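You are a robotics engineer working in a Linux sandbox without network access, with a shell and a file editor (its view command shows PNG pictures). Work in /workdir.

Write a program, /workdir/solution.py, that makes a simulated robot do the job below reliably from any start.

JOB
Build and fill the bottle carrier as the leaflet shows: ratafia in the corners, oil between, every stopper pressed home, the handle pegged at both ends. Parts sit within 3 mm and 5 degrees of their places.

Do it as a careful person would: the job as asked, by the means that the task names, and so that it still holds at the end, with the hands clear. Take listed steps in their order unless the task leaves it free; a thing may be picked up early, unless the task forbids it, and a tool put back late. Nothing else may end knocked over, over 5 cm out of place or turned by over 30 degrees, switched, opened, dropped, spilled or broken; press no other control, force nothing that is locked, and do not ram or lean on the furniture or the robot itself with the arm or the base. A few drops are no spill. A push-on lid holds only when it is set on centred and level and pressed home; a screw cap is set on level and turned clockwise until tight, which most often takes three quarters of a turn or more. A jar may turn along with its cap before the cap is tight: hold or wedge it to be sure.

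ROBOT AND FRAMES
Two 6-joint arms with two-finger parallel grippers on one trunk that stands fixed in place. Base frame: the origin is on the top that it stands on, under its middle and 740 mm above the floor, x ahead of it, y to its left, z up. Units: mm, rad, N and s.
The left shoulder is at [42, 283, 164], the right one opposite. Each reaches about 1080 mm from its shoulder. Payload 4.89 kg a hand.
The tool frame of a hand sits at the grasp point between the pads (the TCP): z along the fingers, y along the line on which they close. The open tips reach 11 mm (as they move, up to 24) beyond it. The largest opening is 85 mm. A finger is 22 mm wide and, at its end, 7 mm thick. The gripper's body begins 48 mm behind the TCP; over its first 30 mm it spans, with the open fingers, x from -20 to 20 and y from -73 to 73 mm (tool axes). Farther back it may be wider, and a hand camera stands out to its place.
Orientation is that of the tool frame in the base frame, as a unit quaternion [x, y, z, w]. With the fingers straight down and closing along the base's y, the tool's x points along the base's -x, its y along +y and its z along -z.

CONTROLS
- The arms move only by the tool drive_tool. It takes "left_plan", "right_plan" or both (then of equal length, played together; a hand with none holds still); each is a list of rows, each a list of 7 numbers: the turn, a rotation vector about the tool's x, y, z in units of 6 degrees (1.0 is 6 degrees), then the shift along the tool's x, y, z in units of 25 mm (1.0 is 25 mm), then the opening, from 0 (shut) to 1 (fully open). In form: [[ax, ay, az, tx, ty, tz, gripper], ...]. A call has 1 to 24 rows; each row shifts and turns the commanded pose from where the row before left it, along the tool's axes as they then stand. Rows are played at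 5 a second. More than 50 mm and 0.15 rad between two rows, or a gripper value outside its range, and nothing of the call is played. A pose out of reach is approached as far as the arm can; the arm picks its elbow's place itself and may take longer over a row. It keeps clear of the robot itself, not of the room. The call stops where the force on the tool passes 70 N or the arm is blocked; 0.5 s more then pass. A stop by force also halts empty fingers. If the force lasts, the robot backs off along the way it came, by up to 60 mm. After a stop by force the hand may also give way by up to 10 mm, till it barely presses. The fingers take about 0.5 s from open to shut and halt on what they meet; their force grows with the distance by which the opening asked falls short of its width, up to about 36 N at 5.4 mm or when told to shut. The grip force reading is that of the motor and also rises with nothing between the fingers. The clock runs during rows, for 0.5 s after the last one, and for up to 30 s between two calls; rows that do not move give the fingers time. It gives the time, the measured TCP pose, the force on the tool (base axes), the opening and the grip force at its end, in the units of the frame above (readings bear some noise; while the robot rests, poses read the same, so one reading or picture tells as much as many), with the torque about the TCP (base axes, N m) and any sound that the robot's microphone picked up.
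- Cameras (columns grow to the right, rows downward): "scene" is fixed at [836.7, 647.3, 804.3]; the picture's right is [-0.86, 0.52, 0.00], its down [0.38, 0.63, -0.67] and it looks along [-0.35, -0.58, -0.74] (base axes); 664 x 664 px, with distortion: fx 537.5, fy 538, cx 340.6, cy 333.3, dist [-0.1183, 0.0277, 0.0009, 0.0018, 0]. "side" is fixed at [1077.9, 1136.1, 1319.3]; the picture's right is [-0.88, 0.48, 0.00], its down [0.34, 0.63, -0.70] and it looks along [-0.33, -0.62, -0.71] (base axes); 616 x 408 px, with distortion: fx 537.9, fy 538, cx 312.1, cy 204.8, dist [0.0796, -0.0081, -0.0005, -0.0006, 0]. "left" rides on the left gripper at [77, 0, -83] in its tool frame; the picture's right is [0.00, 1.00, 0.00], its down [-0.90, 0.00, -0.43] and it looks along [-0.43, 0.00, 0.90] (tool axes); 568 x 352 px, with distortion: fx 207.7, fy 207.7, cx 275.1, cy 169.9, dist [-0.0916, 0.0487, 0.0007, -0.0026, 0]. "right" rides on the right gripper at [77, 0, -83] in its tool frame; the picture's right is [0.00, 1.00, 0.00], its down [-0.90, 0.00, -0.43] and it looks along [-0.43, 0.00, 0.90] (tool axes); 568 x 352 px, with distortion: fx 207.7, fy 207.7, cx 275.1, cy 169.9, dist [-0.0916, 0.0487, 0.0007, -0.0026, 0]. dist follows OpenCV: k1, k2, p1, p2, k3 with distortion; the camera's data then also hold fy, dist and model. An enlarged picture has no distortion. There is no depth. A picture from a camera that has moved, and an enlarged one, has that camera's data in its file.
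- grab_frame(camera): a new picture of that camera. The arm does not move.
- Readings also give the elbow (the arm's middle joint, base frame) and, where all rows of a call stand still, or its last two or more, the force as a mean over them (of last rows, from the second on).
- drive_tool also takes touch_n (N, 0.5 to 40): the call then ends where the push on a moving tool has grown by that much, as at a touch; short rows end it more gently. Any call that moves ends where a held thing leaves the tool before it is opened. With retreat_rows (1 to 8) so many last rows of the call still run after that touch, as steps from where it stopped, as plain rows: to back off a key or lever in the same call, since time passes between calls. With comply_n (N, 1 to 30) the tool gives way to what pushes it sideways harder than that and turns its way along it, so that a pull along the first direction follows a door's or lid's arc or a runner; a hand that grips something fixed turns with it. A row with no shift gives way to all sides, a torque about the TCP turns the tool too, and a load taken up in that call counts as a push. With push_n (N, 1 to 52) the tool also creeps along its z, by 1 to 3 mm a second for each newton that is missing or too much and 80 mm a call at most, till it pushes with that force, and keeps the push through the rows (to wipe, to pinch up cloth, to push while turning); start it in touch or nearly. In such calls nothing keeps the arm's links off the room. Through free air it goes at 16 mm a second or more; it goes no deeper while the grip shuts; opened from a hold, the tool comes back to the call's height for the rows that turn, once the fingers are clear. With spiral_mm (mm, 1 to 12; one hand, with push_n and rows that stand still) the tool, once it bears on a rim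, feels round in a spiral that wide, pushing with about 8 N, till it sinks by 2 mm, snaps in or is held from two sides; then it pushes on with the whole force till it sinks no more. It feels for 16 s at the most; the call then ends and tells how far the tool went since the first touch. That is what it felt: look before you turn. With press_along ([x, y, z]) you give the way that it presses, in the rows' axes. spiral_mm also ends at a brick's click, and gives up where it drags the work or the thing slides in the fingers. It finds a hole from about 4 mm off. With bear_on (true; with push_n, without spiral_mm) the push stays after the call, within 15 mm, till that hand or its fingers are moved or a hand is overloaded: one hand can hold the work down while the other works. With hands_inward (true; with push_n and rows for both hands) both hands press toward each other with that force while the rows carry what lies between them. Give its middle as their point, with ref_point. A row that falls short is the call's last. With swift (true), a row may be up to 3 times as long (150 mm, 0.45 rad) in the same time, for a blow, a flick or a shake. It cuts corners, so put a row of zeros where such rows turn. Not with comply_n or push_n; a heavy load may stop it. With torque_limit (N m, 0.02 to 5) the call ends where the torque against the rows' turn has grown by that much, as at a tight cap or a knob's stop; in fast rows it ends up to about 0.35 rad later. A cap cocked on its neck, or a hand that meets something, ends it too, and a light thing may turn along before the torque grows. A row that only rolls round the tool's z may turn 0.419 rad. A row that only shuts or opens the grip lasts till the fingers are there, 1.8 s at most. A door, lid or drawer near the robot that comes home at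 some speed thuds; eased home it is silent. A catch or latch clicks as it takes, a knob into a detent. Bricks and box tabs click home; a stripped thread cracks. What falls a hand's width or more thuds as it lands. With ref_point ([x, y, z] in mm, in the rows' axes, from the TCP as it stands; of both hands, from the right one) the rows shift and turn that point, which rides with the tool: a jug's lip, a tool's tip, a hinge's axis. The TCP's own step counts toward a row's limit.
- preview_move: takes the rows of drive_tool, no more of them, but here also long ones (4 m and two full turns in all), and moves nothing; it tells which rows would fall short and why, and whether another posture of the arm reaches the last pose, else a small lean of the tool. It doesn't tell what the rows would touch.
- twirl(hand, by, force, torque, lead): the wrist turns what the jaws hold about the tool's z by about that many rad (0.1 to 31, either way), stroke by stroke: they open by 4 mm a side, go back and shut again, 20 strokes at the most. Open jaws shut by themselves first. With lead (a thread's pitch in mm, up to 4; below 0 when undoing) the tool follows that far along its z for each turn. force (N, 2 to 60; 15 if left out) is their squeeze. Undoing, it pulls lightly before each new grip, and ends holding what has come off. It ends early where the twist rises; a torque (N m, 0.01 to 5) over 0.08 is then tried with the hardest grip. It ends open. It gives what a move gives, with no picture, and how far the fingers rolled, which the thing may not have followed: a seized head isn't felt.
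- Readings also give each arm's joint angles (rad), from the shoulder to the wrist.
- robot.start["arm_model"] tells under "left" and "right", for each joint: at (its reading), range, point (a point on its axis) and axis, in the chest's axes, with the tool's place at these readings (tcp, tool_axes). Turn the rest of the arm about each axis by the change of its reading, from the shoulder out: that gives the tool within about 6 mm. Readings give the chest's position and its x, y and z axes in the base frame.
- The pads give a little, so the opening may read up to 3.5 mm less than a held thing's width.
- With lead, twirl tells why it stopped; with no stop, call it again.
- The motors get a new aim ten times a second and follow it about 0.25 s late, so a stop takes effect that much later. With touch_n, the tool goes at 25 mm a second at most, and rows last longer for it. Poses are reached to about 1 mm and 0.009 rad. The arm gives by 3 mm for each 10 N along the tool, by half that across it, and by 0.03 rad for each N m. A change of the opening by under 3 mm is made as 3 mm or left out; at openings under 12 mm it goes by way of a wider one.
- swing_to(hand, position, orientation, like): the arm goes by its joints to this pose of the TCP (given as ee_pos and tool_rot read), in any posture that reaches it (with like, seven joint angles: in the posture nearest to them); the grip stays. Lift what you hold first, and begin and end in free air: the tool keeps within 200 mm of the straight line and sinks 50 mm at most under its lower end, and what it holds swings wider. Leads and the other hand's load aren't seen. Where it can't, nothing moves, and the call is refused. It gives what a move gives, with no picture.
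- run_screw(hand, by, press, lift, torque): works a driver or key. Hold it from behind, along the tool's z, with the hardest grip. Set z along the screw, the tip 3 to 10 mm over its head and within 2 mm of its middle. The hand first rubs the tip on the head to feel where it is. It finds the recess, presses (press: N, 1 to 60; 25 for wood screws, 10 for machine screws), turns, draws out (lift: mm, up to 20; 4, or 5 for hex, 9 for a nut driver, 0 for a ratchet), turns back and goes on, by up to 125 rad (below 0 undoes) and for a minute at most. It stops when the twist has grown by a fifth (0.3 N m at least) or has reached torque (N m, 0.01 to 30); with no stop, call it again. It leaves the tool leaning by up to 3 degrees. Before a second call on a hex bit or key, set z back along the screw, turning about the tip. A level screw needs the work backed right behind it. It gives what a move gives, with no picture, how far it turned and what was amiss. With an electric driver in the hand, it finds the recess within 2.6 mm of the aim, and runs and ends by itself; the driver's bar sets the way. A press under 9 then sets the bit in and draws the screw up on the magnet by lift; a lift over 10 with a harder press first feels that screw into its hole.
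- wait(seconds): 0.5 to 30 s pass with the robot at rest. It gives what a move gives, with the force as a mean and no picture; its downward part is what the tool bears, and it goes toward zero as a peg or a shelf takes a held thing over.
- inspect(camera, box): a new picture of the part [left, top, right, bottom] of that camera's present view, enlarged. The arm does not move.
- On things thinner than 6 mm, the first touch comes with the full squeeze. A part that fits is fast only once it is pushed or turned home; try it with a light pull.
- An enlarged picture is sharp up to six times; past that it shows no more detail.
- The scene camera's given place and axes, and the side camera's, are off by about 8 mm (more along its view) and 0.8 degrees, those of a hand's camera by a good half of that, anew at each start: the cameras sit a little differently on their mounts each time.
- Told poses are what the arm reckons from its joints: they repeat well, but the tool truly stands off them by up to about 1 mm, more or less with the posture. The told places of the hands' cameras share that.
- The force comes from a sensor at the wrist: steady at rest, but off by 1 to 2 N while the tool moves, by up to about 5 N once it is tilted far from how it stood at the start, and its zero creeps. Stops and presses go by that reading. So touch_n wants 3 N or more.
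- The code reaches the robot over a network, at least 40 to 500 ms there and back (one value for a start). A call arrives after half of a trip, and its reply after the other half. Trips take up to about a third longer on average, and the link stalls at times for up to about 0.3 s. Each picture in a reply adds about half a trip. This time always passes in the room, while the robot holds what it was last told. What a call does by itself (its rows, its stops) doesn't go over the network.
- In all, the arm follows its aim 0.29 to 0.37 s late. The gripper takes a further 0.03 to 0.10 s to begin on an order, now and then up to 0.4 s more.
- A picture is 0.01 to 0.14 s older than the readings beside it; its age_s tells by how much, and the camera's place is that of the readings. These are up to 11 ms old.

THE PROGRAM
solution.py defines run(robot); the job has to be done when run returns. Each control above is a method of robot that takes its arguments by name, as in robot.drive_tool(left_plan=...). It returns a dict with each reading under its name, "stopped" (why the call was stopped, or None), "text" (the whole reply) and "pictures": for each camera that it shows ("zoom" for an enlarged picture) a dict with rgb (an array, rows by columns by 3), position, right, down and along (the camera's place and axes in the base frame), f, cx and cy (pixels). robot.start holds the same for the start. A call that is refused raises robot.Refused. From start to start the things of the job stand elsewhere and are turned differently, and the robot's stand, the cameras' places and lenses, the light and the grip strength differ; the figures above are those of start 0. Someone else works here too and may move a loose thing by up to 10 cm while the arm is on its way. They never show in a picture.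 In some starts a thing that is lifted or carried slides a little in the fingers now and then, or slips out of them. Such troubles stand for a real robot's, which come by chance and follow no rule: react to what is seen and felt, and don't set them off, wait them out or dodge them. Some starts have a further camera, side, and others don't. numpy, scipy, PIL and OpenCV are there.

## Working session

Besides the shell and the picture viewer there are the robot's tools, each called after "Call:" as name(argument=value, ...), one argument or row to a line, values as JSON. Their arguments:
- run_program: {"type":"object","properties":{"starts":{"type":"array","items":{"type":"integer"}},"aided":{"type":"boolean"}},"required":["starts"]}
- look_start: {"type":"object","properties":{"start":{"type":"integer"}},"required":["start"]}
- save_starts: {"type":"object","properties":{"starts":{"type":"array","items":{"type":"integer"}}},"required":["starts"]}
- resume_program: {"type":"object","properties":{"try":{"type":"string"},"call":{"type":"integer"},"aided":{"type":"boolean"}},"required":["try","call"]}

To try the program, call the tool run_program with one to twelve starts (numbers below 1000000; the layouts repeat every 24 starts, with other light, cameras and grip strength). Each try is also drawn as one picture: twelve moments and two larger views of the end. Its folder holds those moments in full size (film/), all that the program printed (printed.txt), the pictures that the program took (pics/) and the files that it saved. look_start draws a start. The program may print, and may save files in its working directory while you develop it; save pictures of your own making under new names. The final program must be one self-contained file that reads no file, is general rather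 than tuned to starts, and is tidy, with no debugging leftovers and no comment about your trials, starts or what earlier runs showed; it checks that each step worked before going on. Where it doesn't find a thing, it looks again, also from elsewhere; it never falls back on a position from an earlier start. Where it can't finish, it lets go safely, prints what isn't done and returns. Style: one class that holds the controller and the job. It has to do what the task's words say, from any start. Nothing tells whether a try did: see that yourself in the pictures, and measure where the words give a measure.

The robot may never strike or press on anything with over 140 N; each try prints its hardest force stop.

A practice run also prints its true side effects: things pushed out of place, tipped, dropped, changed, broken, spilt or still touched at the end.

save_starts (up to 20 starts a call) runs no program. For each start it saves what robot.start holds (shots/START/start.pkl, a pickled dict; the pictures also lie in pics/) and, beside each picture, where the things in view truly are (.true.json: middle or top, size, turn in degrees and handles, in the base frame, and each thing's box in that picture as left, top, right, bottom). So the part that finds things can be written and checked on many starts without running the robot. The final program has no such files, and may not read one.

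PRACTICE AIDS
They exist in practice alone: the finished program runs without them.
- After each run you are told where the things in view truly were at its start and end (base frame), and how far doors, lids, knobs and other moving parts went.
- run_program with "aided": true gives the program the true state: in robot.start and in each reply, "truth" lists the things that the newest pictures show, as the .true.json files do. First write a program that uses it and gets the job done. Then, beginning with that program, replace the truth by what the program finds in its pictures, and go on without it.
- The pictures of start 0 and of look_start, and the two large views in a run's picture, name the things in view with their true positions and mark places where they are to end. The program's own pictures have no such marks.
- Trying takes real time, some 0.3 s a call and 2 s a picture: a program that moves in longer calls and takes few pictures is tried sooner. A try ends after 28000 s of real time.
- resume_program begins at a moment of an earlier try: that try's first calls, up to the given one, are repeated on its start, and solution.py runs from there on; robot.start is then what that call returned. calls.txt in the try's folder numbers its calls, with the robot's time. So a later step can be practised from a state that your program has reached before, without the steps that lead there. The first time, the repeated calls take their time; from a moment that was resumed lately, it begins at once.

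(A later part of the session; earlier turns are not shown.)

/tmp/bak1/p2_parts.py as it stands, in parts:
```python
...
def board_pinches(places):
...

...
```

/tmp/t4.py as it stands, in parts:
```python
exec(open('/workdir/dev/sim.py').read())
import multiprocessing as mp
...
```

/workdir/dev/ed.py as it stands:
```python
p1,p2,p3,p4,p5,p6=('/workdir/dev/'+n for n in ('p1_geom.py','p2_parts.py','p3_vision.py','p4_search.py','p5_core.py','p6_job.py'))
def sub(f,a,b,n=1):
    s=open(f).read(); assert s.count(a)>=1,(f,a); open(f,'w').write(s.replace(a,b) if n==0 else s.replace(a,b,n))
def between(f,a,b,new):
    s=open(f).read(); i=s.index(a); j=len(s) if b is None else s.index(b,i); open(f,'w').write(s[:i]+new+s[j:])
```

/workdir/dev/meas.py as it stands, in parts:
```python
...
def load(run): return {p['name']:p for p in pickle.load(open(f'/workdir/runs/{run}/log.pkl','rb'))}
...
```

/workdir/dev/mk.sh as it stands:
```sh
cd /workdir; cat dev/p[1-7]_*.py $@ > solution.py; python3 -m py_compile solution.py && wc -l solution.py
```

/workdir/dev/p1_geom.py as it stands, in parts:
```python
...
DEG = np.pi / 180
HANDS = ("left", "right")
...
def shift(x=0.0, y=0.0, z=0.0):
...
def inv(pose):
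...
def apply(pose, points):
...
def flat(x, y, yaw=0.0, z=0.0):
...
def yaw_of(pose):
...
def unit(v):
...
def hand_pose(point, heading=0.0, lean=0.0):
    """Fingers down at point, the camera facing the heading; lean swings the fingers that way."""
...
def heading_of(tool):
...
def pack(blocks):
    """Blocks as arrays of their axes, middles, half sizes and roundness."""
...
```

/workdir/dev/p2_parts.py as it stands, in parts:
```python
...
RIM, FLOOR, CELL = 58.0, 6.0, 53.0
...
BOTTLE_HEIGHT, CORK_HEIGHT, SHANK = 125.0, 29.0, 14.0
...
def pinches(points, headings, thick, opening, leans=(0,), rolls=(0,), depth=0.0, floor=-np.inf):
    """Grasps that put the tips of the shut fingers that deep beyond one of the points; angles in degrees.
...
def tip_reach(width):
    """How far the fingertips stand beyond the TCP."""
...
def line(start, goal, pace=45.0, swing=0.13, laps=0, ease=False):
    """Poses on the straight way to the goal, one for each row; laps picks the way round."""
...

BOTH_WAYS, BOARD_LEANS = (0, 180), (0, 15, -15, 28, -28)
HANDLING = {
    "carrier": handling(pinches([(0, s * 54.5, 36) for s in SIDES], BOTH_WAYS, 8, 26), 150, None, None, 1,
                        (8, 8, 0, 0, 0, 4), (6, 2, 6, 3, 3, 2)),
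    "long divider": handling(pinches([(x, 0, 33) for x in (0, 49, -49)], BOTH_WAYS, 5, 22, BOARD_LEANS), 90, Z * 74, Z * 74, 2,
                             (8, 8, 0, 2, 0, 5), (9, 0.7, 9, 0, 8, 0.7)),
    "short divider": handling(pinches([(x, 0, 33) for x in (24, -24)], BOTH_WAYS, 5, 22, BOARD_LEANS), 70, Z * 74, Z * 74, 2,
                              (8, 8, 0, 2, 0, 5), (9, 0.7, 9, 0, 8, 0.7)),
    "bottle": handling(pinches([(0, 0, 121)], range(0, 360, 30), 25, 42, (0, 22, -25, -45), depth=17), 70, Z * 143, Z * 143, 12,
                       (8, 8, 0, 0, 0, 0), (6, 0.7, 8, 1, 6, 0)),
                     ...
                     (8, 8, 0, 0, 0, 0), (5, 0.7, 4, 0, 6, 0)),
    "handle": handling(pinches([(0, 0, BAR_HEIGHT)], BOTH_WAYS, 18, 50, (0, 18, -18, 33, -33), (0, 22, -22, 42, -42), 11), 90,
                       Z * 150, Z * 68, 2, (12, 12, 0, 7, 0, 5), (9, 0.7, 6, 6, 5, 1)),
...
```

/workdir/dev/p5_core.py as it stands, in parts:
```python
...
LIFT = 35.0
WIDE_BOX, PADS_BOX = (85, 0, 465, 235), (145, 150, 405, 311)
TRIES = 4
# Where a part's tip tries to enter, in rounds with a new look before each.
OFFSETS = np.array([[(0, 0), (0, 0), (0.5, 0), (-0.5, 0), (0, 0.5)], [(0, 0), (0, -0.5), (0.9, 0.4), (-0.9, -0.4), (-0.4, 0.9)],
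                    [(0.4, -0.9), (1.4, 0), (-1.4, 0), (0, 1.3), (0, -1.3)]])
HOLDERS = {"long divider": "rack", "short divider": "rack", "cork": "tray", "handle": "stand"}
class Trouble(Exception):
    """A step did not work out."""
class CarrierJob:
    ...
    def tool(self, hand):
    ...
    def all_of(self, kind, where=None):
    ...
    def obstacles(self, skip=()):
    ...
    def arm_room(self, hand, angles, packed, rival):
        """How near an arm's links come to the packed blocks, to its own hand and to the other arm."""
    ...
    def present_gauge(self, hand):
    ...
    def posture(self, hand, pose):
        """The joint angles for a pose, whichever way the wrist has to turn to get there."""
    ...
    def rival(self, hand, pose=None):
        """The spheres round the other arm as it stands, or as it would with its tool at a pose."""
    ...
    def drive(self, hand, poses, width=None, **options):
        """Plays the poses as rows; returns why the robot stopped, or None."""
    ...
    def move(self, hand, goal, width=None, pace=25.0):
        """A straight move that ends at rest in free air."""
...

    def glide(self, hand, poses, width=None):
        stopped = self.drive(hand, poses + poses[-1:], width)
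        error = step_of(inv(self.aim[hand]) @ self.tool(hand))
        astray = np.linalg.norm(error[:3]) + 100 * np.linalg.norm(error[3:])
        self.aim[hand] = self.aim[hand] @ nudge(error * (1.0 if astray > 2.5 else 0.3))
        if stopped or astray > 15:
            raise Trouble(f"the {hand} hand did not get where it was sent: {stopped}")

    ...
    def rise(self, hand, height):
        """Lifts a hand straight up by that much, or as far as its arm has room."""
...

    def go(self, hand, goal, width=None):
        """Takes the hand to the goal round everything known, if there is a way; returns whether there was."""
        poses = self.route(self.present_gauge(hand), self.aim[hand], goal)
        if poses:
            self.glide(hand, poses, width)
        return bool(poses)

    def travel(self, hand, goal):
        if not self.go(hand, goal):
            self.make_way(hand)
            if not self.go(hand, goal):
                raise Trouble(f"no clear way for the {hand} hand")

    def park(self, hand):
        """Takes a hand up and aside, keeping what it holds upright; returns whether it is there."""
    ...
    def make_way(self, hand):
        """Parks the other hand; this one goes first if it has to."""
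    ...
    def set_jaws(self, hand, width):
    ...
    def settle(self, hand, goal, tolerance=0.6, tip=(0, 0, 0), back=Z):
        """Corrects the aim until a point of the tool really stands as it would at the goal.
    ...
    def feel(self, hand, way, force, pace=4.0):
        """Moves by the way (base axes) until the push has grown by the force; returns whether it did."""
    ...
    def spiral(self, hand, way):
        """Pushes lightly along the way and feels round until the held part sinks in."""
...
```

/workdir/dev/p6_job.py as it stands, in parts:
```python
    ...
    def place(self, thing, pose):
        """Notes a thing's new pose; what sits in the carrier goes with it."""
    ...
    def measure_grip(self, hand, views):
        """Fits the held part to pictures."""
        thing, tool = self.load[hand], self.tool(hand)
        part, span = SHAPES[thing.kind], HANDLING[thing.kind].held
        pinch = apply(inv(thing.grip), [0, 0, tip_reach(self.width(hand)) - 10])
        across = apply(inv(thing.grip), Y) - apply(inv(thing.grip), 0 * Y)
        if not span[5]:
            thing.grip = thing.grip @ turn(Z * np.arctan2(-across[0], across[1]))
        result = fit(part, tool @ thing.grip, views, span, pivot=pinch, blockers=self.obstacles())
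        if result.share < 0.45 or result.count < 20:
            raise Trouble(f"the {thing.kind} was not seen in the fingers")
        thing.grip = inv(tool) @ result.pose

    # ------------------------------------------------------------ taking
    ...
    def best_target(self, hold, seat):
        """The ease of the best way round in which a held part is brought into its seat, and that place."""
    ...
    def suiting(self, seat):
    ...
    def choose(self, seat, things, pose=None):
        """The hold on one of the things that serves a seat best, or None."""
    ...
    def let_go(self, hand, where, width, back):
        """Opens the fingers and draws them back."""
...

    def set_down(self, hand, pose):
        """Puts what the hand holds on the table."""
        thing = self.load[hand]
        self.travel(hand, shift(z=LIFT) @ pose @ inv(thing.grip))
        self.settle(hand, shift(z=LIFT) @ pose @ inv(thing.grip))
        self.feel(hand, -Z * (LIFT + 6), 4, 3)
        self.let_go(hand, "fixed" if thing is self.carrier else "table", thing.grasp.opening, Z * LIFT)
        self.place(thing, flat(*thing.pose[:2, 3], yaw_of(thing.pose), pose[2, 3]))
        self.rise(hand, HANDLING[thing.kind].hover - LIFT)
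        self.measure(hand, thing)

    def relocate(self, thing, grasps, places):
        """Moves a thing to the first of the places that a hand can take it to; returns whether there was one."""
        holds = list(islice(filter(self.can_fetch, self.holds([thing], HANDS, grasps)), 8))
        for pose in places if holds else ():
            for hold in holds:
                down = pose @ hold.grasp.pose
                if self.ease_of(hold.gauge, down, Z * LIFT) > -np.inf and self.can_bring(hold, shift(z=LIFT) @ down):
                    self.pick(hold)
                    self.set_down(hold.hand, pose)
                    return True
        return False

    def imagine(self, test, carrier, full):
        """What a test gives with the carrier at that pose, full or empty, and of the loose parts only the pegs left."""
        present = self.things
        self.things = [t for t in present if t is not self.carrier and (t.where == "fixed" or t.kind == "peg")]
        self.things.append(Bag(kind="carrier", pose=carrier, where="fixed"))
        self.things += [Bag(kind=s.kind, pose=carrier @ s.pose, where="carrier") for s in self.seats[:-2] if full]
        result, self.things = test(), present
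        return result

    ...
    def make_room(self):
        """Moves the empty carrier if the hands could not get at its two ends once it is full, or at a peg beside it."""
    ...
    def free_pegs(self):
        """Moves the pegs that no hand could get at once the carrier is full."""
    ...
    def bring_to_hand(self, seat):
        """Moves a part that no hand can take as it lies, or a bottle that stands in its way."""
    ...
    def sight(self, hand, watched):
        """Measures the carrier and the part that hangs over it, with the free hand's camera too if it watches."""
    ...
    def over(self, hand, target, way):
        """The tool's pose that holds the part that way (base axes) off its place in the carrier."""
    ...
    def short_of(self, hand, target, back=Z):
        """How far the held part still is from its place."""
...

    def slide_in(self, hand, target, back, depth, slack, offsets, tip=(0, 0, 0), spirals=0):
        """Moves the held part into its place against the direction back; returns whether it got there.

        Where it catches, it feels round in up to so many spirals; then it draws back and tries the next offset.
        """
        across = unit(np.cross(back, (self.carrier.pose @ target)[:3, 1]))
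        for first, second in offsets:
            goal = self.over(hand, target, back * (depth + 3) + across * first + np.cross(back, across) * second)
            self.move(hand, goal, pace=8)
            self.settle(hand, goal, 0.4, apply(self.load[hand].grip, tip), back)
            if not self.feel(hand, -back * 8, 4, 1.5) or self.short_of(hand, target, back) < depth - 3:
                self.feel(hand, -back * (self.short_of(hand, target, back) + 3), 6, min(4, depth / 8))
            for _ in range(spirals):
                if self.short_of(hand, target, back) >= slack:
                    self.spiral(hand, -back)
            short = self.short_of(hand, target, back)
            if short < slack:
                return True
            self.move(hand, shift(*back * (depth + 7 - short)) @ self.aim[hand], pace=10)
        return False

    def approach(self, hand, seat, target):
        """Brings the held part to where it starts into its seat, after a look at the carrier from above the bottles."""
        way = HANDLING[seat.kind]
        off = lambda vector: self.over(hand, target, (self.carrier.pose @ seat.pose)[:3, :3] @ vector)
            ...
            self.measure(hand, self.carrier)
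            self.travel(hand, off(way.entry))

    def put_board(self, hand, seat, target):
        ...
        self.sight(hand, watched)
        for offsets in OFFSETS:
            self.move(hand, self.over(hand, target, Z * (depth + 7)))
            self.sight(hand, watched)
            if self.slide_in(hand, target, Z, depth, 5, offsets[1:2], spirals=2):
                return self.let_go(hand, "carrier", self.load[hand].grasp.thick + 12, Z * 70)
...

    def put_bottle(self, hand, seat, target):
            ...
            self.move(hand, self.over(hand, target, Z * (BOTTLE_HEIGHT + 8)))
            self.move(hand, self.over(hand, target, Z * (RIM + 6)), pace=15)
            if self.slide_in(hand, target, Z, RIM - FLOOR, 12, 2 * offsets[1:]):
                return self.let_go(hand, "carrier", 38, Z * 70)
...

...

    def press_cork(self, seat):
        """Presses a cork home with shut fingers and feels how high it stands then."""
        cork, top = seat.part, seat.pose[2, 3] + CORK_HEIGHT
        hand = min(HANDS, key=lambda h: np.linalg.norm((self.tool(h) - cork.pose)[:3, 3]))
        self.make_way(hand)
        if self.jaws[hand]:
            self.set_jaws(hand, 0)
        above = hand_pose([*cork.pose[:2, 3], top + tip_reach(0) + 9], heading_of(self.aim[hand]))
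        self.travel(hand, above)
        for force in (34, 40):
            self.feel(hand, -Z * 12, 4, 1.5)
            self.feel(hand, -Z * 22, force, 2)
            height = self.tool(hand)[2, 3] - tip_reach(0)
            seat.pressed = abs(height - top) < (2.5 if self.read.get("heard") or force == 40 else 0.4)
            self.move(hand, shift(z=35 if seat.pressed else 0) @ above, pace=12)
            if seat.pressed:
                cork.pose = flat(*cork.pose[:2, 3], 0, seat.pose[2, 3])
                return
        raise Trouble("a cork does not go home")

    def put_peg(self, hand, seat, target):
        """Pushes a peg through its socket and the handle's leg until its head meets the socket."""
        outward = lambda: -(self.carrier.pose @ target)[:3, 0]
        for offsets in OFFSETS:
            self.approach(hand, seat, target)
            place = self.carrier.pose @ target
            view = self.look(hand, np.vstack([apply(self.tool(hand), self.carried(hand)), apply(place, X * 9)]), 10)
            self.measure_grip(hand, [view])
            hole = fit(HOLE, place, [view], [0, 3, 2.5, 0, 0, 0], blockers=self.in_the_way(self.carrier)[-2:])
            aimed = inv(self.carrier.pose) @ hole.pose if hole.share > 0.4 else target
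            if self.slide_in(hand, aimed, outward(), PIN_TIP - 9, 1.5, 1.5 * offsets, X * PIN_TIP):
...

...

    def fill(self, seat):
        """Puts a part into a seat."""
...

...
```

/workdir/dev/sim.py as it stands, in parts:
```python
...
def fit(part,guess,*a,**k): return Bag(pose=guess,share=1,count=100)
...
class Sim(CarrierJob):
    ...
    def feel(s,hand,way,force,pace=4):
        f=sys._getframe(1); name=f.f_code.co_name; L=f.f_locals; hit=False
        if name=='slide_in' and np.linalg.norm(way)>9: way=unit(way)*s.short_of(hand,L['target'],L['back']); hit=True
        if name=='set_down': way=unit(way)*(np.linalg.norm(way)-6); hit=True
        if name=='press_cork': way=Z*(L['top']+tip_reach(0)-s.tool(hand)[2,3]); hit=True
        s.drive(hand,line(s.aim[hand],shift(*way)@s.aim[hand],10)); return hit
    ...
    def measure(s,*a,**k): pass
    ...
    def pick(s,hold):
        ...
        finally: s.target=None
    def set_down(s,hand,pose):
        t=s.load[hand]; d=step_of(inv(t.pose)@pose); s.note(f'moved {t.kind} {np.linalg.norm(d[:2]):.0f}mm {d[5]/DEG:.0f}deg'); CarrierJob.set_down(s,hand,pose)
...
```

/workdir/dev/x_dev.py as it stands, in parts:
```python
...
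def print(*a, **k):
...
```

```bash
cd /workdir; cp -r dev /tmp/dev_bak_1; cat > /tmp/e.py <<'E'
exec(open('/workdir/dev/ed.py').read())
sub(p2,'[(x, 0, 33) for x in (0, 49, -49)]','[(x, 0, 27) for x in (0, 49, -49)]')
sub(p2,'[(x, 0, 33) for x in (24, -24)]','[(x, 0, 27) for x in (24, -24)]')
sub(p2,'(0, 22, -25, -45), depth=17)','(0, 22, -25, -45), depth=21)')
sub(p2,'(0, 22, -22, 42, -42), 11), 90,','(0, 22, -22, 42, -42), 15), 90,')
sub(p5,'TRIES = 4\n','TRIES = 4\n')
sub(p5,'''    def glide(self, hand, poses, width=None):
        stopped = self.drive(hand, poses + poses[-1:], width)''','''    def glide(self, hand, poses, width=None, **options):
        stopped = self.drive(hand, poses + poses[-1:], width, **options)''')
sub(p5,'''    def go(self, hand, goal, width=None):''','''    def go(self, hand, goal, width=None, **options):''')
sub(p5,'''            self.glide(hand, poses, width)
        return bool(poses)''','''            self.glide(hand, poses, width, **options)
        return bool(poses)''')
sub(p5,'''    def travel(self, hand, goal):
        if not self.go(hand, goal):
            self.make_way(hand)
            if not self.go(hand, goal):''','''    def travel(self, hand, goal, **options):
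        if not self.go(hand, goal, **options):
            self.make_way(hand)
            if not self.go(hand, goal, **options):''')
sub(p6,'''            self.travel(hand, off(way.entry))''','''            self.travel(hand, off(way.entry), touch_n=7)''')
sub(p6,'''        result = fit(part, tool @ thing.grip, views, span, pivot=pinch, blockers=self.obstacles())
        if result.share < 0.45 or result.count < 20:
            raise Trouble(f"the {thing.kind} was not seen in the fingers")
        thing.grip = inv(tool) @ result.pose
''','''        for wider in (1, 2.5):
            result = fit(part, tool @ thing.grip, views, span * [wider, 1, wider, 1, wider, 1], pinch, self.obstacles(), 2500 * wider ** 2)
            if result.share > 0.45 and result.count >= 20:
                thing.grip = inv(tool) @ result.pose
                return
        raise Trouble(f"the {thing.kind} was not seen in the fingers")
''')
between(p6,'    def slide_in(','    def approach(','''    def slide_in(self, hand, target, back, depth, slack, offsets, tip=(0, 0, 0), spirals=0):
        """Moves the held part against the direction back until it bears on its seat; returns whether it does.

        Where it catches, it feels round in up to so many spirals; then it draws back and tries the next offset.
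        """
        across = unit(np.cross(back, (self.carrier.pose @ target)[:3, 1]))
        short = lambda: self.short_of(hand, target, back)
        for first, second in offsets:
            goal = self.over(hand, target, back * (depth + 3) + across * first + np.cross(back, across) * second)
            self.move(hand, goal, pace=8)
            self.settle(hand, goal, 0.4, apply(self.load[hand].grip, tip), back)
            touched = self.feel(hand, -back * 8, 4, 1.5) and short() > depth - 3
            touched = touched or self.feel(hand, -back * (short() + 6), 6, min(4, depth / 8))
            for _ in range(spirals):
                if short() >= slack:
                    self.spiral(hand, -back)
            if touched and -3.5 < short() < slack:
                return True
            self.move(hand, shift(*back * (depth + 7 - short())) @ self.aim[hand], pace=10)
            if not touched:
                break
        return False

''')
sub(p6,'''        for offsets in OFFSETS:
            self.move(hand, self.over(hand, target, Z * (depth + 7)))
            self.sight(hand, watched)
            if self.slide_in(hand, target, Z, depth, 5, offsets[1:2], spirals=2):''','''        for offsets in OFFSETS:
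            self.move(hand, self.over(hand, target, Z * (depth + 7)))
            self.sight(hand, watched)
            if self.slide_in(hand, target, Z, depth, 5, offsets[:2], spirals=2):''')
sub(p6,'''            self.move(hand, self.over(hand, target, Z * (RIM + 6)), pace=15)
''','''            self.glide(hand, line(self.aim[hand], self.over(hand, target, Z * (RIM + 6)), 5), touch_n=6)
''')
between(p6,'    def press_cork(','    def put_peg(','''    def press_cork(self, seat):
        """Presses a cork home with shut fingers and feels how high it stands then."""
        cork, top = seat.part, seat.pose[2, 3] + CORK_HEIGHT
        hand, above = self.reach_over([*cork.pose[:2, 3], top + tip_reach(0) + 14])
        proud = lambda: self.tool(hand)[2, 3] - tip_reach(0) - top
        for force in (34, 40):
            if not self.feel(hand, -Z * 20, 4, 1.5) or not -2.5 < proud() < 9:
                raise Trouble("the cork is not where it was left")
            self.feel(hand, -Z * 22, force, 2)
            seat.pressed = abs(proud()) < (2.5 if self.read.get("heard") or force == 40 else 0.4)
            self.move(hand, shift(z=30 if seat.pressed else 0) @ above, pace=12)
            if seat.pressed:
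                cork.pose = flat(*cork.pose[:2, 3], 0, seat.pose[2, 3])
                return
        raise Trouble("a cork does not go home")

    def reach_over(self, point):
        """Brings the nearest hand that can get there to a point, fingers shut and down; returns the hand and its pose."""
        for hand in sorted(HANDS, key=lambda h: np.linalg.norm(self.tool(h)[:3, 3] - point)):
            self.make_way(hand)
            if self.jaws[hand]:
                self.set_jaws(hand, 0)
            for spin in (0, 60, -60, 120, -120, 180):
                pose = hand_pose(point, heading_of(self.aim[hand]) + spin * DEG)
                lowered = self.arm_room(hand, self.posture(hand, shift(z=-30) @ pose), pack(self.obstacles()), self.rival(hand))
                if lowered > 0 and self.go(hand, pose):
                    return hand, pose
        raise Trouble("no hand can get over the cork")

''')
between(p6,'    def set_down(','    def relocate(','''    def set_down(self, hand, pose):
        """Puts what the hand holds on the table, or back into its holder."""
        thing = self.load[hand]
        goal = shift(z=LIFT) @ pose @ inv(thing.grip)
        self.travel(hand, goal)
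        self.settle(hand, goal)
        self.feel(hand, -Z * (LIFT + 6), 4, 3)
        if thing.kind in HOLDERS and (goal - self.tool(hand))[2, 3] < LIFT - 5:
            self.spiral(hand, -Z)
        self.let_go(hand, "fixed" if thing is self.carrier else "table", thing.grasp.opening, Z * LIFT)
        self.place(thing, flat(*thing.pose[:2, 3], yaw_of(thing.pose), pose[2, 3]))
        self.rise(hand, HANDLING[thing.kind].hover - LIFT)
        self.measure(hand, thing)

    def put_back(self):
        """Empties the hands: each part goes back to where it was taken from."""
        for hand in HANDS:
            if self.load[hand]:
                self.set_down(hand, self.load[hand].pose)

''')
between(p6,'    def fill(',None,'''    def take_for(self, seat):
        """Gets a part for a seat into a hand; returns the hand and the way round in which the part is to go in."""
        for _ in range(6):
            for hand, thing in self.load.items():
                if thing and thing.kind == seat.kind:
                    hold = Bag(hand=hand, thing=thing, grasp=thing.grasp, grip=thing.grip, lifted=self.aim[hand])
                    target = self.best_target(hold, seat)[1]
                    if target is not None:
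                        return hand, target
            self.put_back()
            if seat.kind == "bottle":
                self.free_pegs()
            hold = self.choose(seat, self.suiting(seat))
            self.pick(hold) if hold else self.bring_to_hand(seat)
        raise Trouble(f"there is no way to bring the {seat.kind} to its place")

    def fill(self, seat):
        """Puts a part into a seat."""
        hand, target = self.take_for(seat)
        thing = self.load[hand]
        put = {"bottle": self.put_bottle, "cork": self.put_cork, "peg": self.put_peg}.get(seat.kind, self.put_board)
        try:
            put(hand, seat, target)
        finally:
            seat.part = thing if thing.where == "carrier" else None

    def lift_hands(self):
        """Takes both hands straight up, clear of the things on the table."""
        for hand in HANDS:
            self.rise(hand, 200 - self.present_gauge(hand).lowest(self.aim[hand]))

    def build(self):
        """Does what is still to do, in the leaflet's order."""
        if not self.all_of("bottle", "carrier"):
            self.make_room()
        for seat in self.seats:
            if seat.part is None:
                self.fill(seat)
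            if seat.kind == "cork" and not seat.pressed:
                self.press_cork(seat)

    def undone(self):
        return [f"{seat.kind} not {'pressed home' if seat.part else 'in place'}" for seat in self.seats
                if seat.part is None or (seat.kind == "cork" and not seat.pressed)]

    @staticmethod
    def attempt(*steps):
        """Runs steps until one meets trouble; returns whether none did."""
        try:
            for step in steps:
                step()
            return True
        except Trouble as trouble:
            print("Trouble:", trouble)
            return False

    def work(self):
        """Builds, and after any trouble looks at everything anew, for as long as that gets it further."""
        setbacks = []
        while not self.attempt(self.lift_hands, self.survey, self.build):
            setbacks.append(len(self.undone()))
            if setbacks.count(setbacks[-1]) == TRIES:
                break
            if setbacks.count(setbacks[-1]) > 1:
                self.attempt(self.lift_hands, self.put_back)
        self.attempt(self.lift_hands, self.put_back)
        self.attempt(self.lift_hands, *(lambda hand=hand: self.park(hand) for hand in HANDS))
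        print("Not done: " + "; ".join(self.undone()) if self.undone() else "The carrier is built and filled.")


def run(robot):
    CarrierJob(robot).work()
''')
sub(p6,'''        holds = list(islice(filter(self.can_fetch, self.holds([thing], HANDS, grasps)), 8))
''','''        self.put_back()
        holds = list(islice(filter(self.can_fetch, self.holds([thing], HANDS, grasps)), 8))
''')
sub(p6,'''        present = self.things
        self.things = [t for t in present if t is not self.carrier and (t.where == "fixed" or t.kind == "peg")]''','''        present = self.things
        self.things = [t for t in present if t is not self.carrier and (t.where == "fixed" or t.kind == "peg")]''')
sub('/workdir/dev/sim.py',"way=Z*(L['top']+tip_reach(0)-s.tool(hand)[2,3]); hit=True","way=Z*(L['top']+tip_reach(0)-s.tool(hand)[2,3]); hit=True")
sub('/workdir/dev/sim.py',"if name=='slide_in' and np.linalg.norm(way)>9:","if name=='slide_in' and force==6:")
E
python3 /tmp/e.py; grep -n "def obstacles" -A4 dev/p5_core.py; export OMP_NUM_THREADS=1 OPENBLAS_NUM_THREADS=1; sh dev/mk.sh dev/x_dev.py; time python3 /tmp/t4.py 3 1
```

```text
76:    def obstacles(self, skip=()):
77-        things = [t for t in self.things if t.where != "hand" and not any(t is s for s in skip)]
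78-        return POST + self.walls + [b for t in things for b in placed(t.pose, SHAPES[t.kind].blocks)]
79-
80-    def spheres(self, hand, angles):
1831 solution.py
1 FAIL no short divider was found within reach in fill/take_for/bring_to_hand seat 2 least 8 rows 796 cpu 16 ['moved carrier 102mm 30deg', 'moved bottle 89mm 0deg', 'moved bottle 100mm 0deg']
== 1 leaflet (278.3 -110.2 0.0 | -3.10 tilt 0.00) carrier (515.7 -49.1 0.0 | 35.72 tilt 0.00)
   left short divider (469.8 -332.4 12.0 | 72.89 tilt 0.00) holds 2 targets [-inf, -inf] ['q0.89/0.97/2.2 walls h451 a-8 c99', 'q0.89/0.94/2.2 walls h451 a-8 c99']
   right short divider (469.8 -332.4 12.0 | 72.89 tilt 0.00) holds 0 targets [] ['q-0.06/0.09/-1.3 leaflet h176 a-15 c99', 'q-0.06/0.02/-1.3 leaflet h193 a-9 c99']
3 ok least 13 rows 2726 cpu 74 ['moved peg 0mm 30deg']
real	1m14.587s
user	1m30.571s
sys	0m0.156s
```

```bash
cd /workdir; cat > /tmp/e.py <<'E'
exec(open('/workdir/dev/ed.py').read())
sub(p2,'''BOTH_WAYS, BOARD_LEANS = (0, 180), (0, 15, -15, 28, -28)
''','''def board_pinches(places):
    return (pinches([(x, 0, 27) for x in places], BOTH_WAYS, 5, 22)
            + pinches([(x, 0, 33) for x in places], BOTH_WAYS, 5, 22, (15, -15, 28, -28, 40, -40)))


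BOTH_WAYS = (0, 180)
''')
sub(p2,'pinches([(x, 0, 27) for x in (0, 49, -49)], BOTH_WAYS, 5, 22, BOARD_LEANS)','board_pinches((0, 49, -49))')
sub(p2,'pinches([(x, 0, 27) for x in (24, -24)], BOTH_WAYS, 5, 22, BOARD_LEANS)','board_pinches((24, -24))')
E
python3 /tmp/e.py; export OMP_NUM_THREADS=1 OPENBLAS_NUM_THREADS=1; sh dev/mk.sh dev/x_dev.py; time python3 /tmp/t4.py 1 2
```

```text
1836 solution.py
1 ok least 2 rows 2765 cpu 109 ['moved carrier 102mm 30deg', 'moved bottle 89mm 0deg', 'moved peg 146mm -150deg']
2 ok least 4 rows 2740 cpu 110 ['moved carrier 45mm 10deg', 'moved peg 89mm 0deg']
real	1m51.630s
user	3m39.827s
sys	0m0.227s
```

Call:
run_program(
  starts=[24,25,26,32,34,39],
)

```text
start 24: the program ran to its end; ended at 174 s after 77 calls; force stops 0; side effects: bc long is still touched; picture: runs/032_start24/film.png
truly, at the start (base frame, mm): wooden bottle carrier middle [457.0, 30.0, 29.0], turned 80.0 degrees; long divider middle [364.0, -179.0, 37.0], turned 71.0 degrees; short divider middle [448.0, -209.0, 37.0], turned 71.0 degrees; short divider middle [406.0, -194.0, 37.0], turned 71.0 degrees; small ratafia bottle middle [586.0, -118.0, 63.0], turned 41.0 degrees; small oil bottle middle [594.0, -231.0, 63.0], turned 72.0 degrees; small ratafia bottle middle [538.0, -306.0, 63.0], turned 177.0 degrees; small ratafia bottle middle [525.0, 221.0, 63.0], turned 115.0 degrees; small oil bottle middle [497.0, 336.0, 63.0], turned -22.0 degrees; small ratafia bottle middle [600.0, 235.0, 63.0], turned 90.0 degrees; carrier handle middle [412.0, 441.0, 100.0], turned -178.0 degrees; handle peg middle [640.0, 25.0, 9.0], turned -91.0 degrees; handle peg middle [565.0, 114.0, 9.0], turned 103.0 degrees; cork stopper middle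 [418.0, 221.0, 21.0], turned 94.0 degrees; cork stopper middle [415.0, 269.0, 21.0], turned 94.0 degrees; cork stopper middle [412.0, 317.0, 21.0], turned 94.0 degrees
truly, at the end (base frame, mm): wooden bottle carrier middle [475.0, -29.0, 29.0], turned 60.0 degrees; long divider middle [475.0, -28.0, 32.0], turned 60.0 degrees; short divider middle [448.0, -209.0, 37.0], turned 71.0 degrees; short divider middle [406.0, -194.0, 37.0], turned 71.0 degrees; small ratafia bottle middle [586.0, -118.0, 63.0], turned 41.0 degrees; small oil bottle middle [594.0, -231.0, 63.0], turned 72.0 degrees; small ratafia bottle middle [538.0, -306.0, 63.0], turned 177.0 degrees; small ratafia bottle middle [525.0, 221.0, 63.0], turned 115.0 degrees; small oil bottle middle [497.0, 336.0, 63.0], turned -22.0 degrees; small ratafia bottle middle [600.0, 235.0, 63.0], turned 90.0 degrees; carrier handle middle [412.0, 441.0, 100.0], turned -178.0 degrees; handle peg middle [640.0, 25.0, 9.0], turned -91.0 degrees; handle peg middle [565.0, 114.0, 9.0], turned 103.0 degrees; cork stopper middle [418.0, 221.0, 21.0], turned 94.0 degrees; cork stopper middle [415.0, 269.0, 21.0], turned 94.0 degrees; cork stopper middle [412.0, 317.0, 21.0], turned 94.0 degrees
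97, in new
    r = old(s, *a, **k)
  File "solution.py", line 1714, in fill
    put(hand, seat, target)
    ~~~^^^^^^^^^^^^^^^^^^^^
  File "solution.py", line 1617, in put_board
    if self.slide_in(hand, target, Z, depth, 5, offsets[:2], spirals=2):
       ~~~~~~~~~~~~~^^^^^^^^^^^^^^^^^^^^^^^^^^^^^^^^^^^^^^^^^^^^^^^^^^^
  File "solution.py", line 1798, in new
    if after: after(s, r, *a, **k)
              ~~~~~^^^^^^^^^^^^^^^
TypeError: <lambda>() got an unexpected keyword argument 'spirals'

start 25: the program ran to its end; ended at 283 s after 112 calls; force stops 0; side effects: bc long is still touched; picture: runs/032_start25/film.png
truly, at the start (base frame, mm): wooden bottle carrier middle [416.0, -69.0, 29.0], turned 6.0 degrees; long divider middle [384.0, -306.0, 37.0], turned 73.0 degrees; short divider middle [469.0, -332.0, 37.0], turned 73.0 degrees; short divider middle [427.0, -319.0, 37.0], turned 73.0 degrees; small ratafia bottle middle [419.0, -180.0, 63.0], turned 90.0 degrees; small oil bottle middle [542.0, -290.0, 63.0], turned 114.0 degrees; small ratafia bottle middle [541.0, -382.0, 63.0], turned -135.0 degrees; small ratafia bottle middle [527.0, 74.0, 63.0], turned 106.0 degrees; small oil bottle middle [554.0, 233.0, 63.0], turned 118.0 degrees; small ratafia bottle middle [627.0, 144.0, 63.0], turned 111.0 degrees; carrier handle middle [474.0, 356.0, 100.0], turned -173.0 degrees; handle peg middle [665.0, -59.0, 9.0], turned -60.0 degrees; handle peg middle [612.0, 78.0, 9.0], turned 55.0 degrees; cork stopper middle [457.0, 73.0, 21.0], turned 101.0 degrees; cork stopper middle [447.0, 120.0, 21.0], turned 101.0 degrees; cork stopper middle [438.0, 167.0, 21.0], turned 101.0 degrees
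truly, at the end (base frame, mm): wooden bottle carrier middle [536.0, -29.0, 29.0], turned 31.0 degrees; long divider middle [536.0, -29.0, 32.0], turned -149.0 degrees; short divider middle [469.0, -332.0, 37.0], turned 73.0 degrees; short divider middle [427.0, -319.0, 37.0], turned 73.0 degrees; small ratafia bottle middle [419.0, -180.0, 63.0], turned 90.0 degrees; small oil bottle middle [542.0, -290.0, 63.0], turned 114.0 degrees; small ratafia bottle middle [541.0, -382.0, 63.0], turned -135.0 degrees; small ratafia bottle middle [527.0, 74.0, 63.0], turned 106.0 degrees; small oil bottle middle [554.0, 233.0, 63.0], turned 118.0 degrees; small ratafia bottle middle [627.0, 144.0, 63.0], turned 111.0 degrees; carrier handle middle [474.0, 356.0, 100.0], turned -173.0 degrees; handle peg middle [665.0, -59.0, 9.0], turned -60.0 degrees; handle peg middle [612.0, 78.0, 9.0], turned 55.0 degrees; cork stopper middle [457.0, 73.0, 21.0], turned 101.0 degrees; cork stopper middle [447.0, 120.0, 21.0], turned 101.0 degrees; cork stopper middle [438.0, 167.0, 21.0], turned 101.0 degrees
Trouble: the fingers met something on the way to the carrier
97, in new
    r = old(s, *a, **k)
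  File "solution.py", line 1714, in fill
    put(hand, seat, target)
    ~~~^^^^^^^^^^^^^^^^^^^^
  File "solution.py", line 1617, in put_board
    if self.slide_in(hand, target, Z, depth, 5, offsets[:2], spirals=2):
       ~~~~~~~~~~~~~^^^^^^^^^^^^^^^^^^^^^^^^^^^^^^^^^^^^^^^^^^^^^^^^^^^
  File "solution.py", line 1798, in new
    if after: after(s, r, *a, **k)
              ~~~~~^^^^^^^^^^^^^^^
TypeError: <lambda>() got an unexpected keyword argument 'spirals'

start 26: the program ran to its end; ended at 194 s after 79 calls; force stops 0; side effects: bc long is still touched; picture: runs/032_start26/film.png
truly, at the start (base frame, mm): wooden bottle carrier middle [448.0, -91.0, 29.0], turned -141.0 degrees; long divider middle [356.0, -345.0, 37.0], turned 96.0 degrees; short divider middle [446.0, -335.0, 37.0], turned 96.0 degrees; short divider middle [401.0, -340.0, 37.0], turned 96.0 degrees; small ratafia bottle middle [513.0, -247.0, 63.0], turned 60.0 degrees; small oil bottle middle [590.0, -350.0, 63.0], turned 50.0 degrees; small ratafia bottle middle [407.0, -476.0, 63.0], turned 111.0 degrees; small ratafia bottle middle [529.0, 58.0, 63.0], turned 81.0 degrees; small oil bottle middle [507.0, 157.0, 63.0], turned 111.0 degrees; small ratafia bottle middle [591.0, 167.0, 63.0], turned 111.0 degrees; carrier handle middle [453.0, 279.0, 100.0], turned 177.0 degrees; handle peg middle [602.0, -78.0, 9.0], turned 116.0 degrees; handle peg middle [663.0, -65.0, 9.0], turned 99.0 degrees; cork stopper middle [391.0, 64.0, 21.0], turned 63.0 degrees; cork stopper middle [413.0, 107.0, 21.0], turned 63.0 degrees; cork stopper middle [435.0, 149.0, 21.0], turned 63.0 degrees
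truly, at the end (base frame, mm): wooden bottle carrier middle [468.0, -71.0, 29.0], turned -120.0 degrees; long divider middle [468.0, -71.0, 31.0], turned -121.0 degrees; short divider middle [446.0, -335.0, 37.0], turned 96.0 degrees; short divider middle [401.0, -340.0, 37.0], turned 96.0 degrees; small ratafia bottle middle [513.0, -247.0, 63.0], turned 60.0 degrees; small oil bottle middle [590.0, -350.0, 63.0], turned 50.0 degrees; small ratafia bottle middle [407.0, -476.0, 63.0], turned 111.0 degrees; small ratafia bottle middle [529.0, 58.0, 63.0], turned 81.0 degrees; small oil bottle middle [507.0, 157.0, 63.0], turned 111.0 degrees; small ratafia bottle middle [591.0, 167.0, 63.0], turned 111.0 degrees; carrier handle middle [453.0, 279.0, 100.0], turned 177.0 degrees; handle peg middle [602.0, -78.0, 9.0], turned 116.0 degrees; handle peg middle [663.0, -65.0, 9.0], turned 99.0 degrees; cork stopper middle [391.0, 64.0, 21.0], turned 63.0 degrees; cork stopper middle [413.0, 107.0, 21.0], turned 63.0 degrees; cork stopper middle [435.0, 149.0, 21.0], turned 63.0 degrees
97, in new
    r = old(s, *a, **k)
  File "solution.py", line 1714, in fill
    put(hand, seat, target)
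    ~~~^^^^^^^^^^^^^^^^^^^^
  File "solution.py", line 1617, in put_board
    if self.slide_in(hand, target, Z, depth, 5, offsets[:2], spirals=2):
       ~~~~~~~~~~~~~^^^^^^^^^^^^^^^^^^^^^^^^^^^^^^^^^^^^^^^^^^^^^^^^^^^
  File "solution.py", line 1798, in new
    if after: after(s, r, *a, **k)
              ~~~~~^^^^^^^^^^^^^^^
TypeError: <lambda>() got an unexpected keyword argument 'spirals'

start 32: the program ran to its end; ended at 184 s after 74 calls; force stops 0; side effects: bc long is still touched; picture: runs/032_start32/film.png
truly, at the start (base frame, mm): wooden bottle carrier middle [483.0, -8.0, 29.0], turned 73.0 degrees; long divider middle [351.0, -234.0, 37.0], turned 96.0 degrees; short divider middle [441.0, -225.0, 37.0], turned 96.0 degrees; short divider middle [396.0, -229.0, 37.0], turned 96.0 degrees; small ratafia bottle middle [573.0, -170.0, 63.0], turned -22.0 degrees; small oil bottle middle [646.0, -185.0, 63.0], turned 84.0 degrees; small ratafia bottle middle [568.0, -325.0, 63.0], turned 122.0 degrees; small ratafia bottle middle [493.0, 178.0, 63.0], turned 104.0 degrees; small oil bottle middle [585.0, 280.0, 63.0], turned 102.0 degrees; small ratafia bottle middle [482.0, 246.0, 63.0], turned 89.0 degrees; carrier handle middle [462.0, 415.0, 100.0], turned 164.0 degrees; handle peg middle [618.0, -54.0, 9.0], turned -53.0 degrees; handle peg middle [639.0, 65.0, 9.0], turned 84.0 degrees; cork stopper middle [405.0, 207.0, 21.0], turned 84.0 degrees; cork stopper middle [410.0, 255.0, 21.0], turned 84.0 degrees; cork stopper middle [416.0, 303.0, 21.0], turned 84.0 degrees
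truly, at the end (base frame, mm): wooden bottle carrier middle [482.0, -7.0, 29.0], turned 53.0 degrees; long divider middle [482.0, -7.0, 31.0], turned 53.0 degrees; short divider middle [441.0, -225.0, 37.0], turned 96.0 degrees; short divider middle [396.0, -229.0, 37.0], turned 96.0 degrees; small ratafia bottle middle [573.0, -170.0, 63.0], turned -22.0 degrees; small oil bottle middle [646.0, -185.0, 63.0], turned 84.0 degrees; small ratafia bottle middle [568.0, -325.0, 63.0], turned 122.0 degrees; small ratafia bottle middle [493.0, 178.0, 63.0], turned 104.0 degrees; small oil bottle middle [585.0, 280.0, 63.0], turned 102.0 degrees; small ratafia bottle middle [482.0, 246.0, 63.0], turned 89.0 degrees; carrier handle middle [462.0, 415.0, 100.0], turned 164.0 degrees; handle peg middle [618.0, -54.0, 9.0], turned -53.0 degrees; handle peg middle [639.0, 65.0, 9.0], turned 84.0 degrees; cork stopper middle [405.0, 207.0, 21.0], turned 84.0 degrees; cork stopper middle [410.0, 255.0, 21.0], turned 84.0 degrees; cork stopper middle [416.0, 303.0, 21.0], turned 84.0 degrees
97, in new
    r = old(s, *a, **k)
  File "solution.py", line 1714, in fill
    put(hand, seat, target)
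    ~~~^^^^^^^^^^^^^^^^^^^^
  File "solution.py", line 1617, in put_board
    if self.slide_in(hand, target, Z, depth, 5, offsets[:2], spirals=2):
       ~~~~~~~~~~~~~^^^^^^^^^^^^^^^^^^^^^^^^^^^^^^^^^^^^^^^^^^^^^^^^^^^
  File "solution.py", line 1798, in new
    if after: after(s, r, *a, **k)
              ~~~~~^^^^^^^^^^^^^^^
TypeError: <lambda>() got an unexpected keyword argument 'spirals'

start 34: the program ran to its end; ended at 150 s after 56 calls; force stops 0; side effects: bc long is still touched; picture: runs/032_start34/film.png
truly, at the start (base frame, mm): wooden bottle carrier middle [469.0, -5.0, 29.0], turned 87.0 degrees; long divider middle [347.0, -217.0, 37.0], turned 89.0 degrees; short divider middle [437.0, -219.0, 37.0], turned 89.0 degrees; short divider middle [392.0, -218.0, 37.0], turned 89.0 degrees; small ratafia bottle middle [531.0, -161.0, 63.0], turned 68.0 degrees; small oil bottle middle [624.0, -162.0, 63.0], turned 106.0 degrees; small ratafia bottle middle [428.0, -335.0, 63.0], turned -20.0 degrees; small ratafia bottle middle [497.0, 165.0, 63.0], turned 83.0 degrees; small oil bottle middle [593.0, 279.0, 63.0], turned 89.0 degrees; small ratafia bottle middle [493.0, 284.0, 63.0], turned 109.0 degrees; carrier handle middle [329.0, 327.0, 100.0], turned 180.0 degrees; handle peg middle [628.0, 18.0, 9.0], turned -164.0 degrees; handle peg middle [587.0, 134.0, 9.0], turned 86.0 degrees; cork stopper middle [401.0, 152.0, 21.0], turned 89.0 degrees; cork stopper middle [402.0, 200.0, 21.0], turned 89.0 degrees; cork stopper middle [403.0, 248.0, 21.0], turned 89.0 degrees
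truly, at the end (base frame, mm): wooden bottle carrier middle [469.0, -5.0, 29.0], turned 87.0 degrees; long divider middle [469.0, -5.0, 31.0], turned 86.0 degrees; short divider middle [437.0, -219.0, 37.0], turned 89.0 degrees; short divider middle [392.0, -218.0, 37.0], turned 89.0 degrees; small ratafia bottle middle [531.0, -161.0, 63.0], turned 68.0 degrees; small oil bottle middle [624.0, -162.0, 63.0], turned 106.0 degrees; small ratafia bottle middle [428.0, -335.0, 63.0], turned -20.0 degrees; small ratafia bottle middle [497.0, 165.0, 63.0], turned 83.0 degrees; small oil bottle middle [593.0, 279.0, 63.0], turned 89.0 degrees; small ratafia bottle middle [493.0, 284.0, 63.0], turned 109.0 degrees; carrier handle middle [329.0, 327.0, 100.0], turned 180.0 degrees; handle peg middle [628.0, 18.0, 9.0], turned -164.0 degrees; handle peg middle [587.0, 134.0, 9.0], turned 86.0 degrees; cork stopper middle [401.0, 152.0, 21.0], turned 89.0 degrees; cork stopper middle [402.0, 200.0, 21.0], turned 89.0 degrees; cork stopper middle [403.0, 248.0, 21.0], turned 89.0 degrees
97, in new
    r = old(s, *a, **k)
  File "solution.py", line 1714, in fill
    put(hand, seat, target)
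    ~~~^^^^^^^^^^^^^^^^^^^^
  File "solution.py", line 1617, in put_board
    if self.slide_in(hand, target, Z, depth, 5, offsets[:2], spirals=2):
       ~~~~~~~~~~~~~^^^^^^^^^^^^^^^^^^^^^^^^^^^^^^^^^^^^^^^^^^^^^^^^^^^
  File "solution.py", line 1798, in new
    if after: after(s, r, *a, **k)
              ~~~~~^^^^^^^^^^^^^^^
TypeError: <lambda>() got an unexpected keyword argument 'spirals'

start 39: the program ran to its end; ended at 173 s after 71 calls; force stops 0; side effects: bc long is still touched; picture: runs/032_start39/film.png
truly, at the start (base frame, mm): wooden bottle carrier middle [190.0, 0.0, 29.0], turned -90.0 degrees; long divider middle [331.0, 218.0, 37.0], turned -72.0 degrees; short divider middle [245.0, 191.0, 37.0], turned -72.0 degrees; short divider middle [288.0, 205.0, 37.0], turned -72.0 degrees; small ratafia bottle middle [62.0, 181.0, 63.0], turned -112.0 degrees; small oil bottle middle [141.0, 147.0, 63.0], turned -22.0 degrees; small ratafia bottle middle [167.0, 336.0, 63.0], turned -52.0 degrees; small ratafia bottle middle [168.0, -140.0, 63.0], turned -97.0 degrees; small oil bottle middle [142.0, -238.0, 63.0], turned -36.0 degrees; small ratafia bottle middle [21.0, -182.0, 63.0], turned -86.0 degrees; carrier handle middle [277.0, -398.0, 100.0], turned -16.0 degrees; handle peg middle [71.0, 58.0, 9.0], turned -55.0 degrees; handle peg middle [91.0, -111.0, 9.0], turned -119.0 degrees; cork stopper middle [315.0, -149.0, 21.0], turned -112.0 degrees; cork stopper middle [297.0, -194.0, 21.0], turned -112.0 degrees; cork stopper middle [279.0, -238.0, 21.0], turned -112.0 degrees
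truly, at the end (base frame, mm): wooden bottle carrier middle [210.0, 0.0, 29.0], turned -90.0 degrees; long divider middle [211.0, 0.0, 31.0], turned -90.0 degrees; short divider middle [245.0, 191.0, 37.0], turned -72.0 degrees; short divider middle [288.0, 205.0, 37.0], turned -72.0 degrees; small ratafia bottle middle [62.0, 181.0, 63.0], turned -112.0 degrees; small oil bottle middle [141.0, 147.0, 63.0], turned -22.0 degrees; small ratafia bottle middle [167.0, 336.0, 63.0], turned -52.0 degrees; small ratafia bottle middle [168.0, -140.0, 63.0], turned -97.0 degrees; small oil bottle middle [142.0, -238.0, 63.0], turned -36.0 degrees; small ratafia bottle middle [21.0, -182.0, 63.0], turned -86.0 degrees; carrier handle middle [277.0, -398.0, 100.0], turned -16.0 degrees; handle peg middle [71.0, 58.0, 9.0], turned -55.0 degrees; handle peg middle [91.0, -111.0, 9.0], turned -119.0 degrees; cork stopper middle [315.0, -149.0, 21.0], turned -112.0 degrees; cork stopper middle [297.0, -194.0, 21.0], turned -112.0 degrees; cork stopper middle [279.0, -238.0, 21.0], turned -112.0 degrees
97, in new
    r = old(s, *a, **k)
  File "solution.py", line 1714, in fill
    put(hand, seat, target)
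    ~~~^^^^^^^^^^^^^^^^^^^^
  File "solution.py", line 1617, in put_board
    if self.slide_in(hand, target, Z, depth, 5, offsets[:2], spirals=2):
       ~~~~~~~~~~~~~^^^^^^^^^^^^^^^^^^^^^^^^^^^^^^^^^^^^^^^^^^^^^^^^^^^
  File "solution.py", line 1798, in new
    if after: after(s, r, *a, **k)
              ~~~~~^^^^^^^^^^^^^^^
TypeError: <lambda>() got an unexpected keyword argument 'spirals'
```

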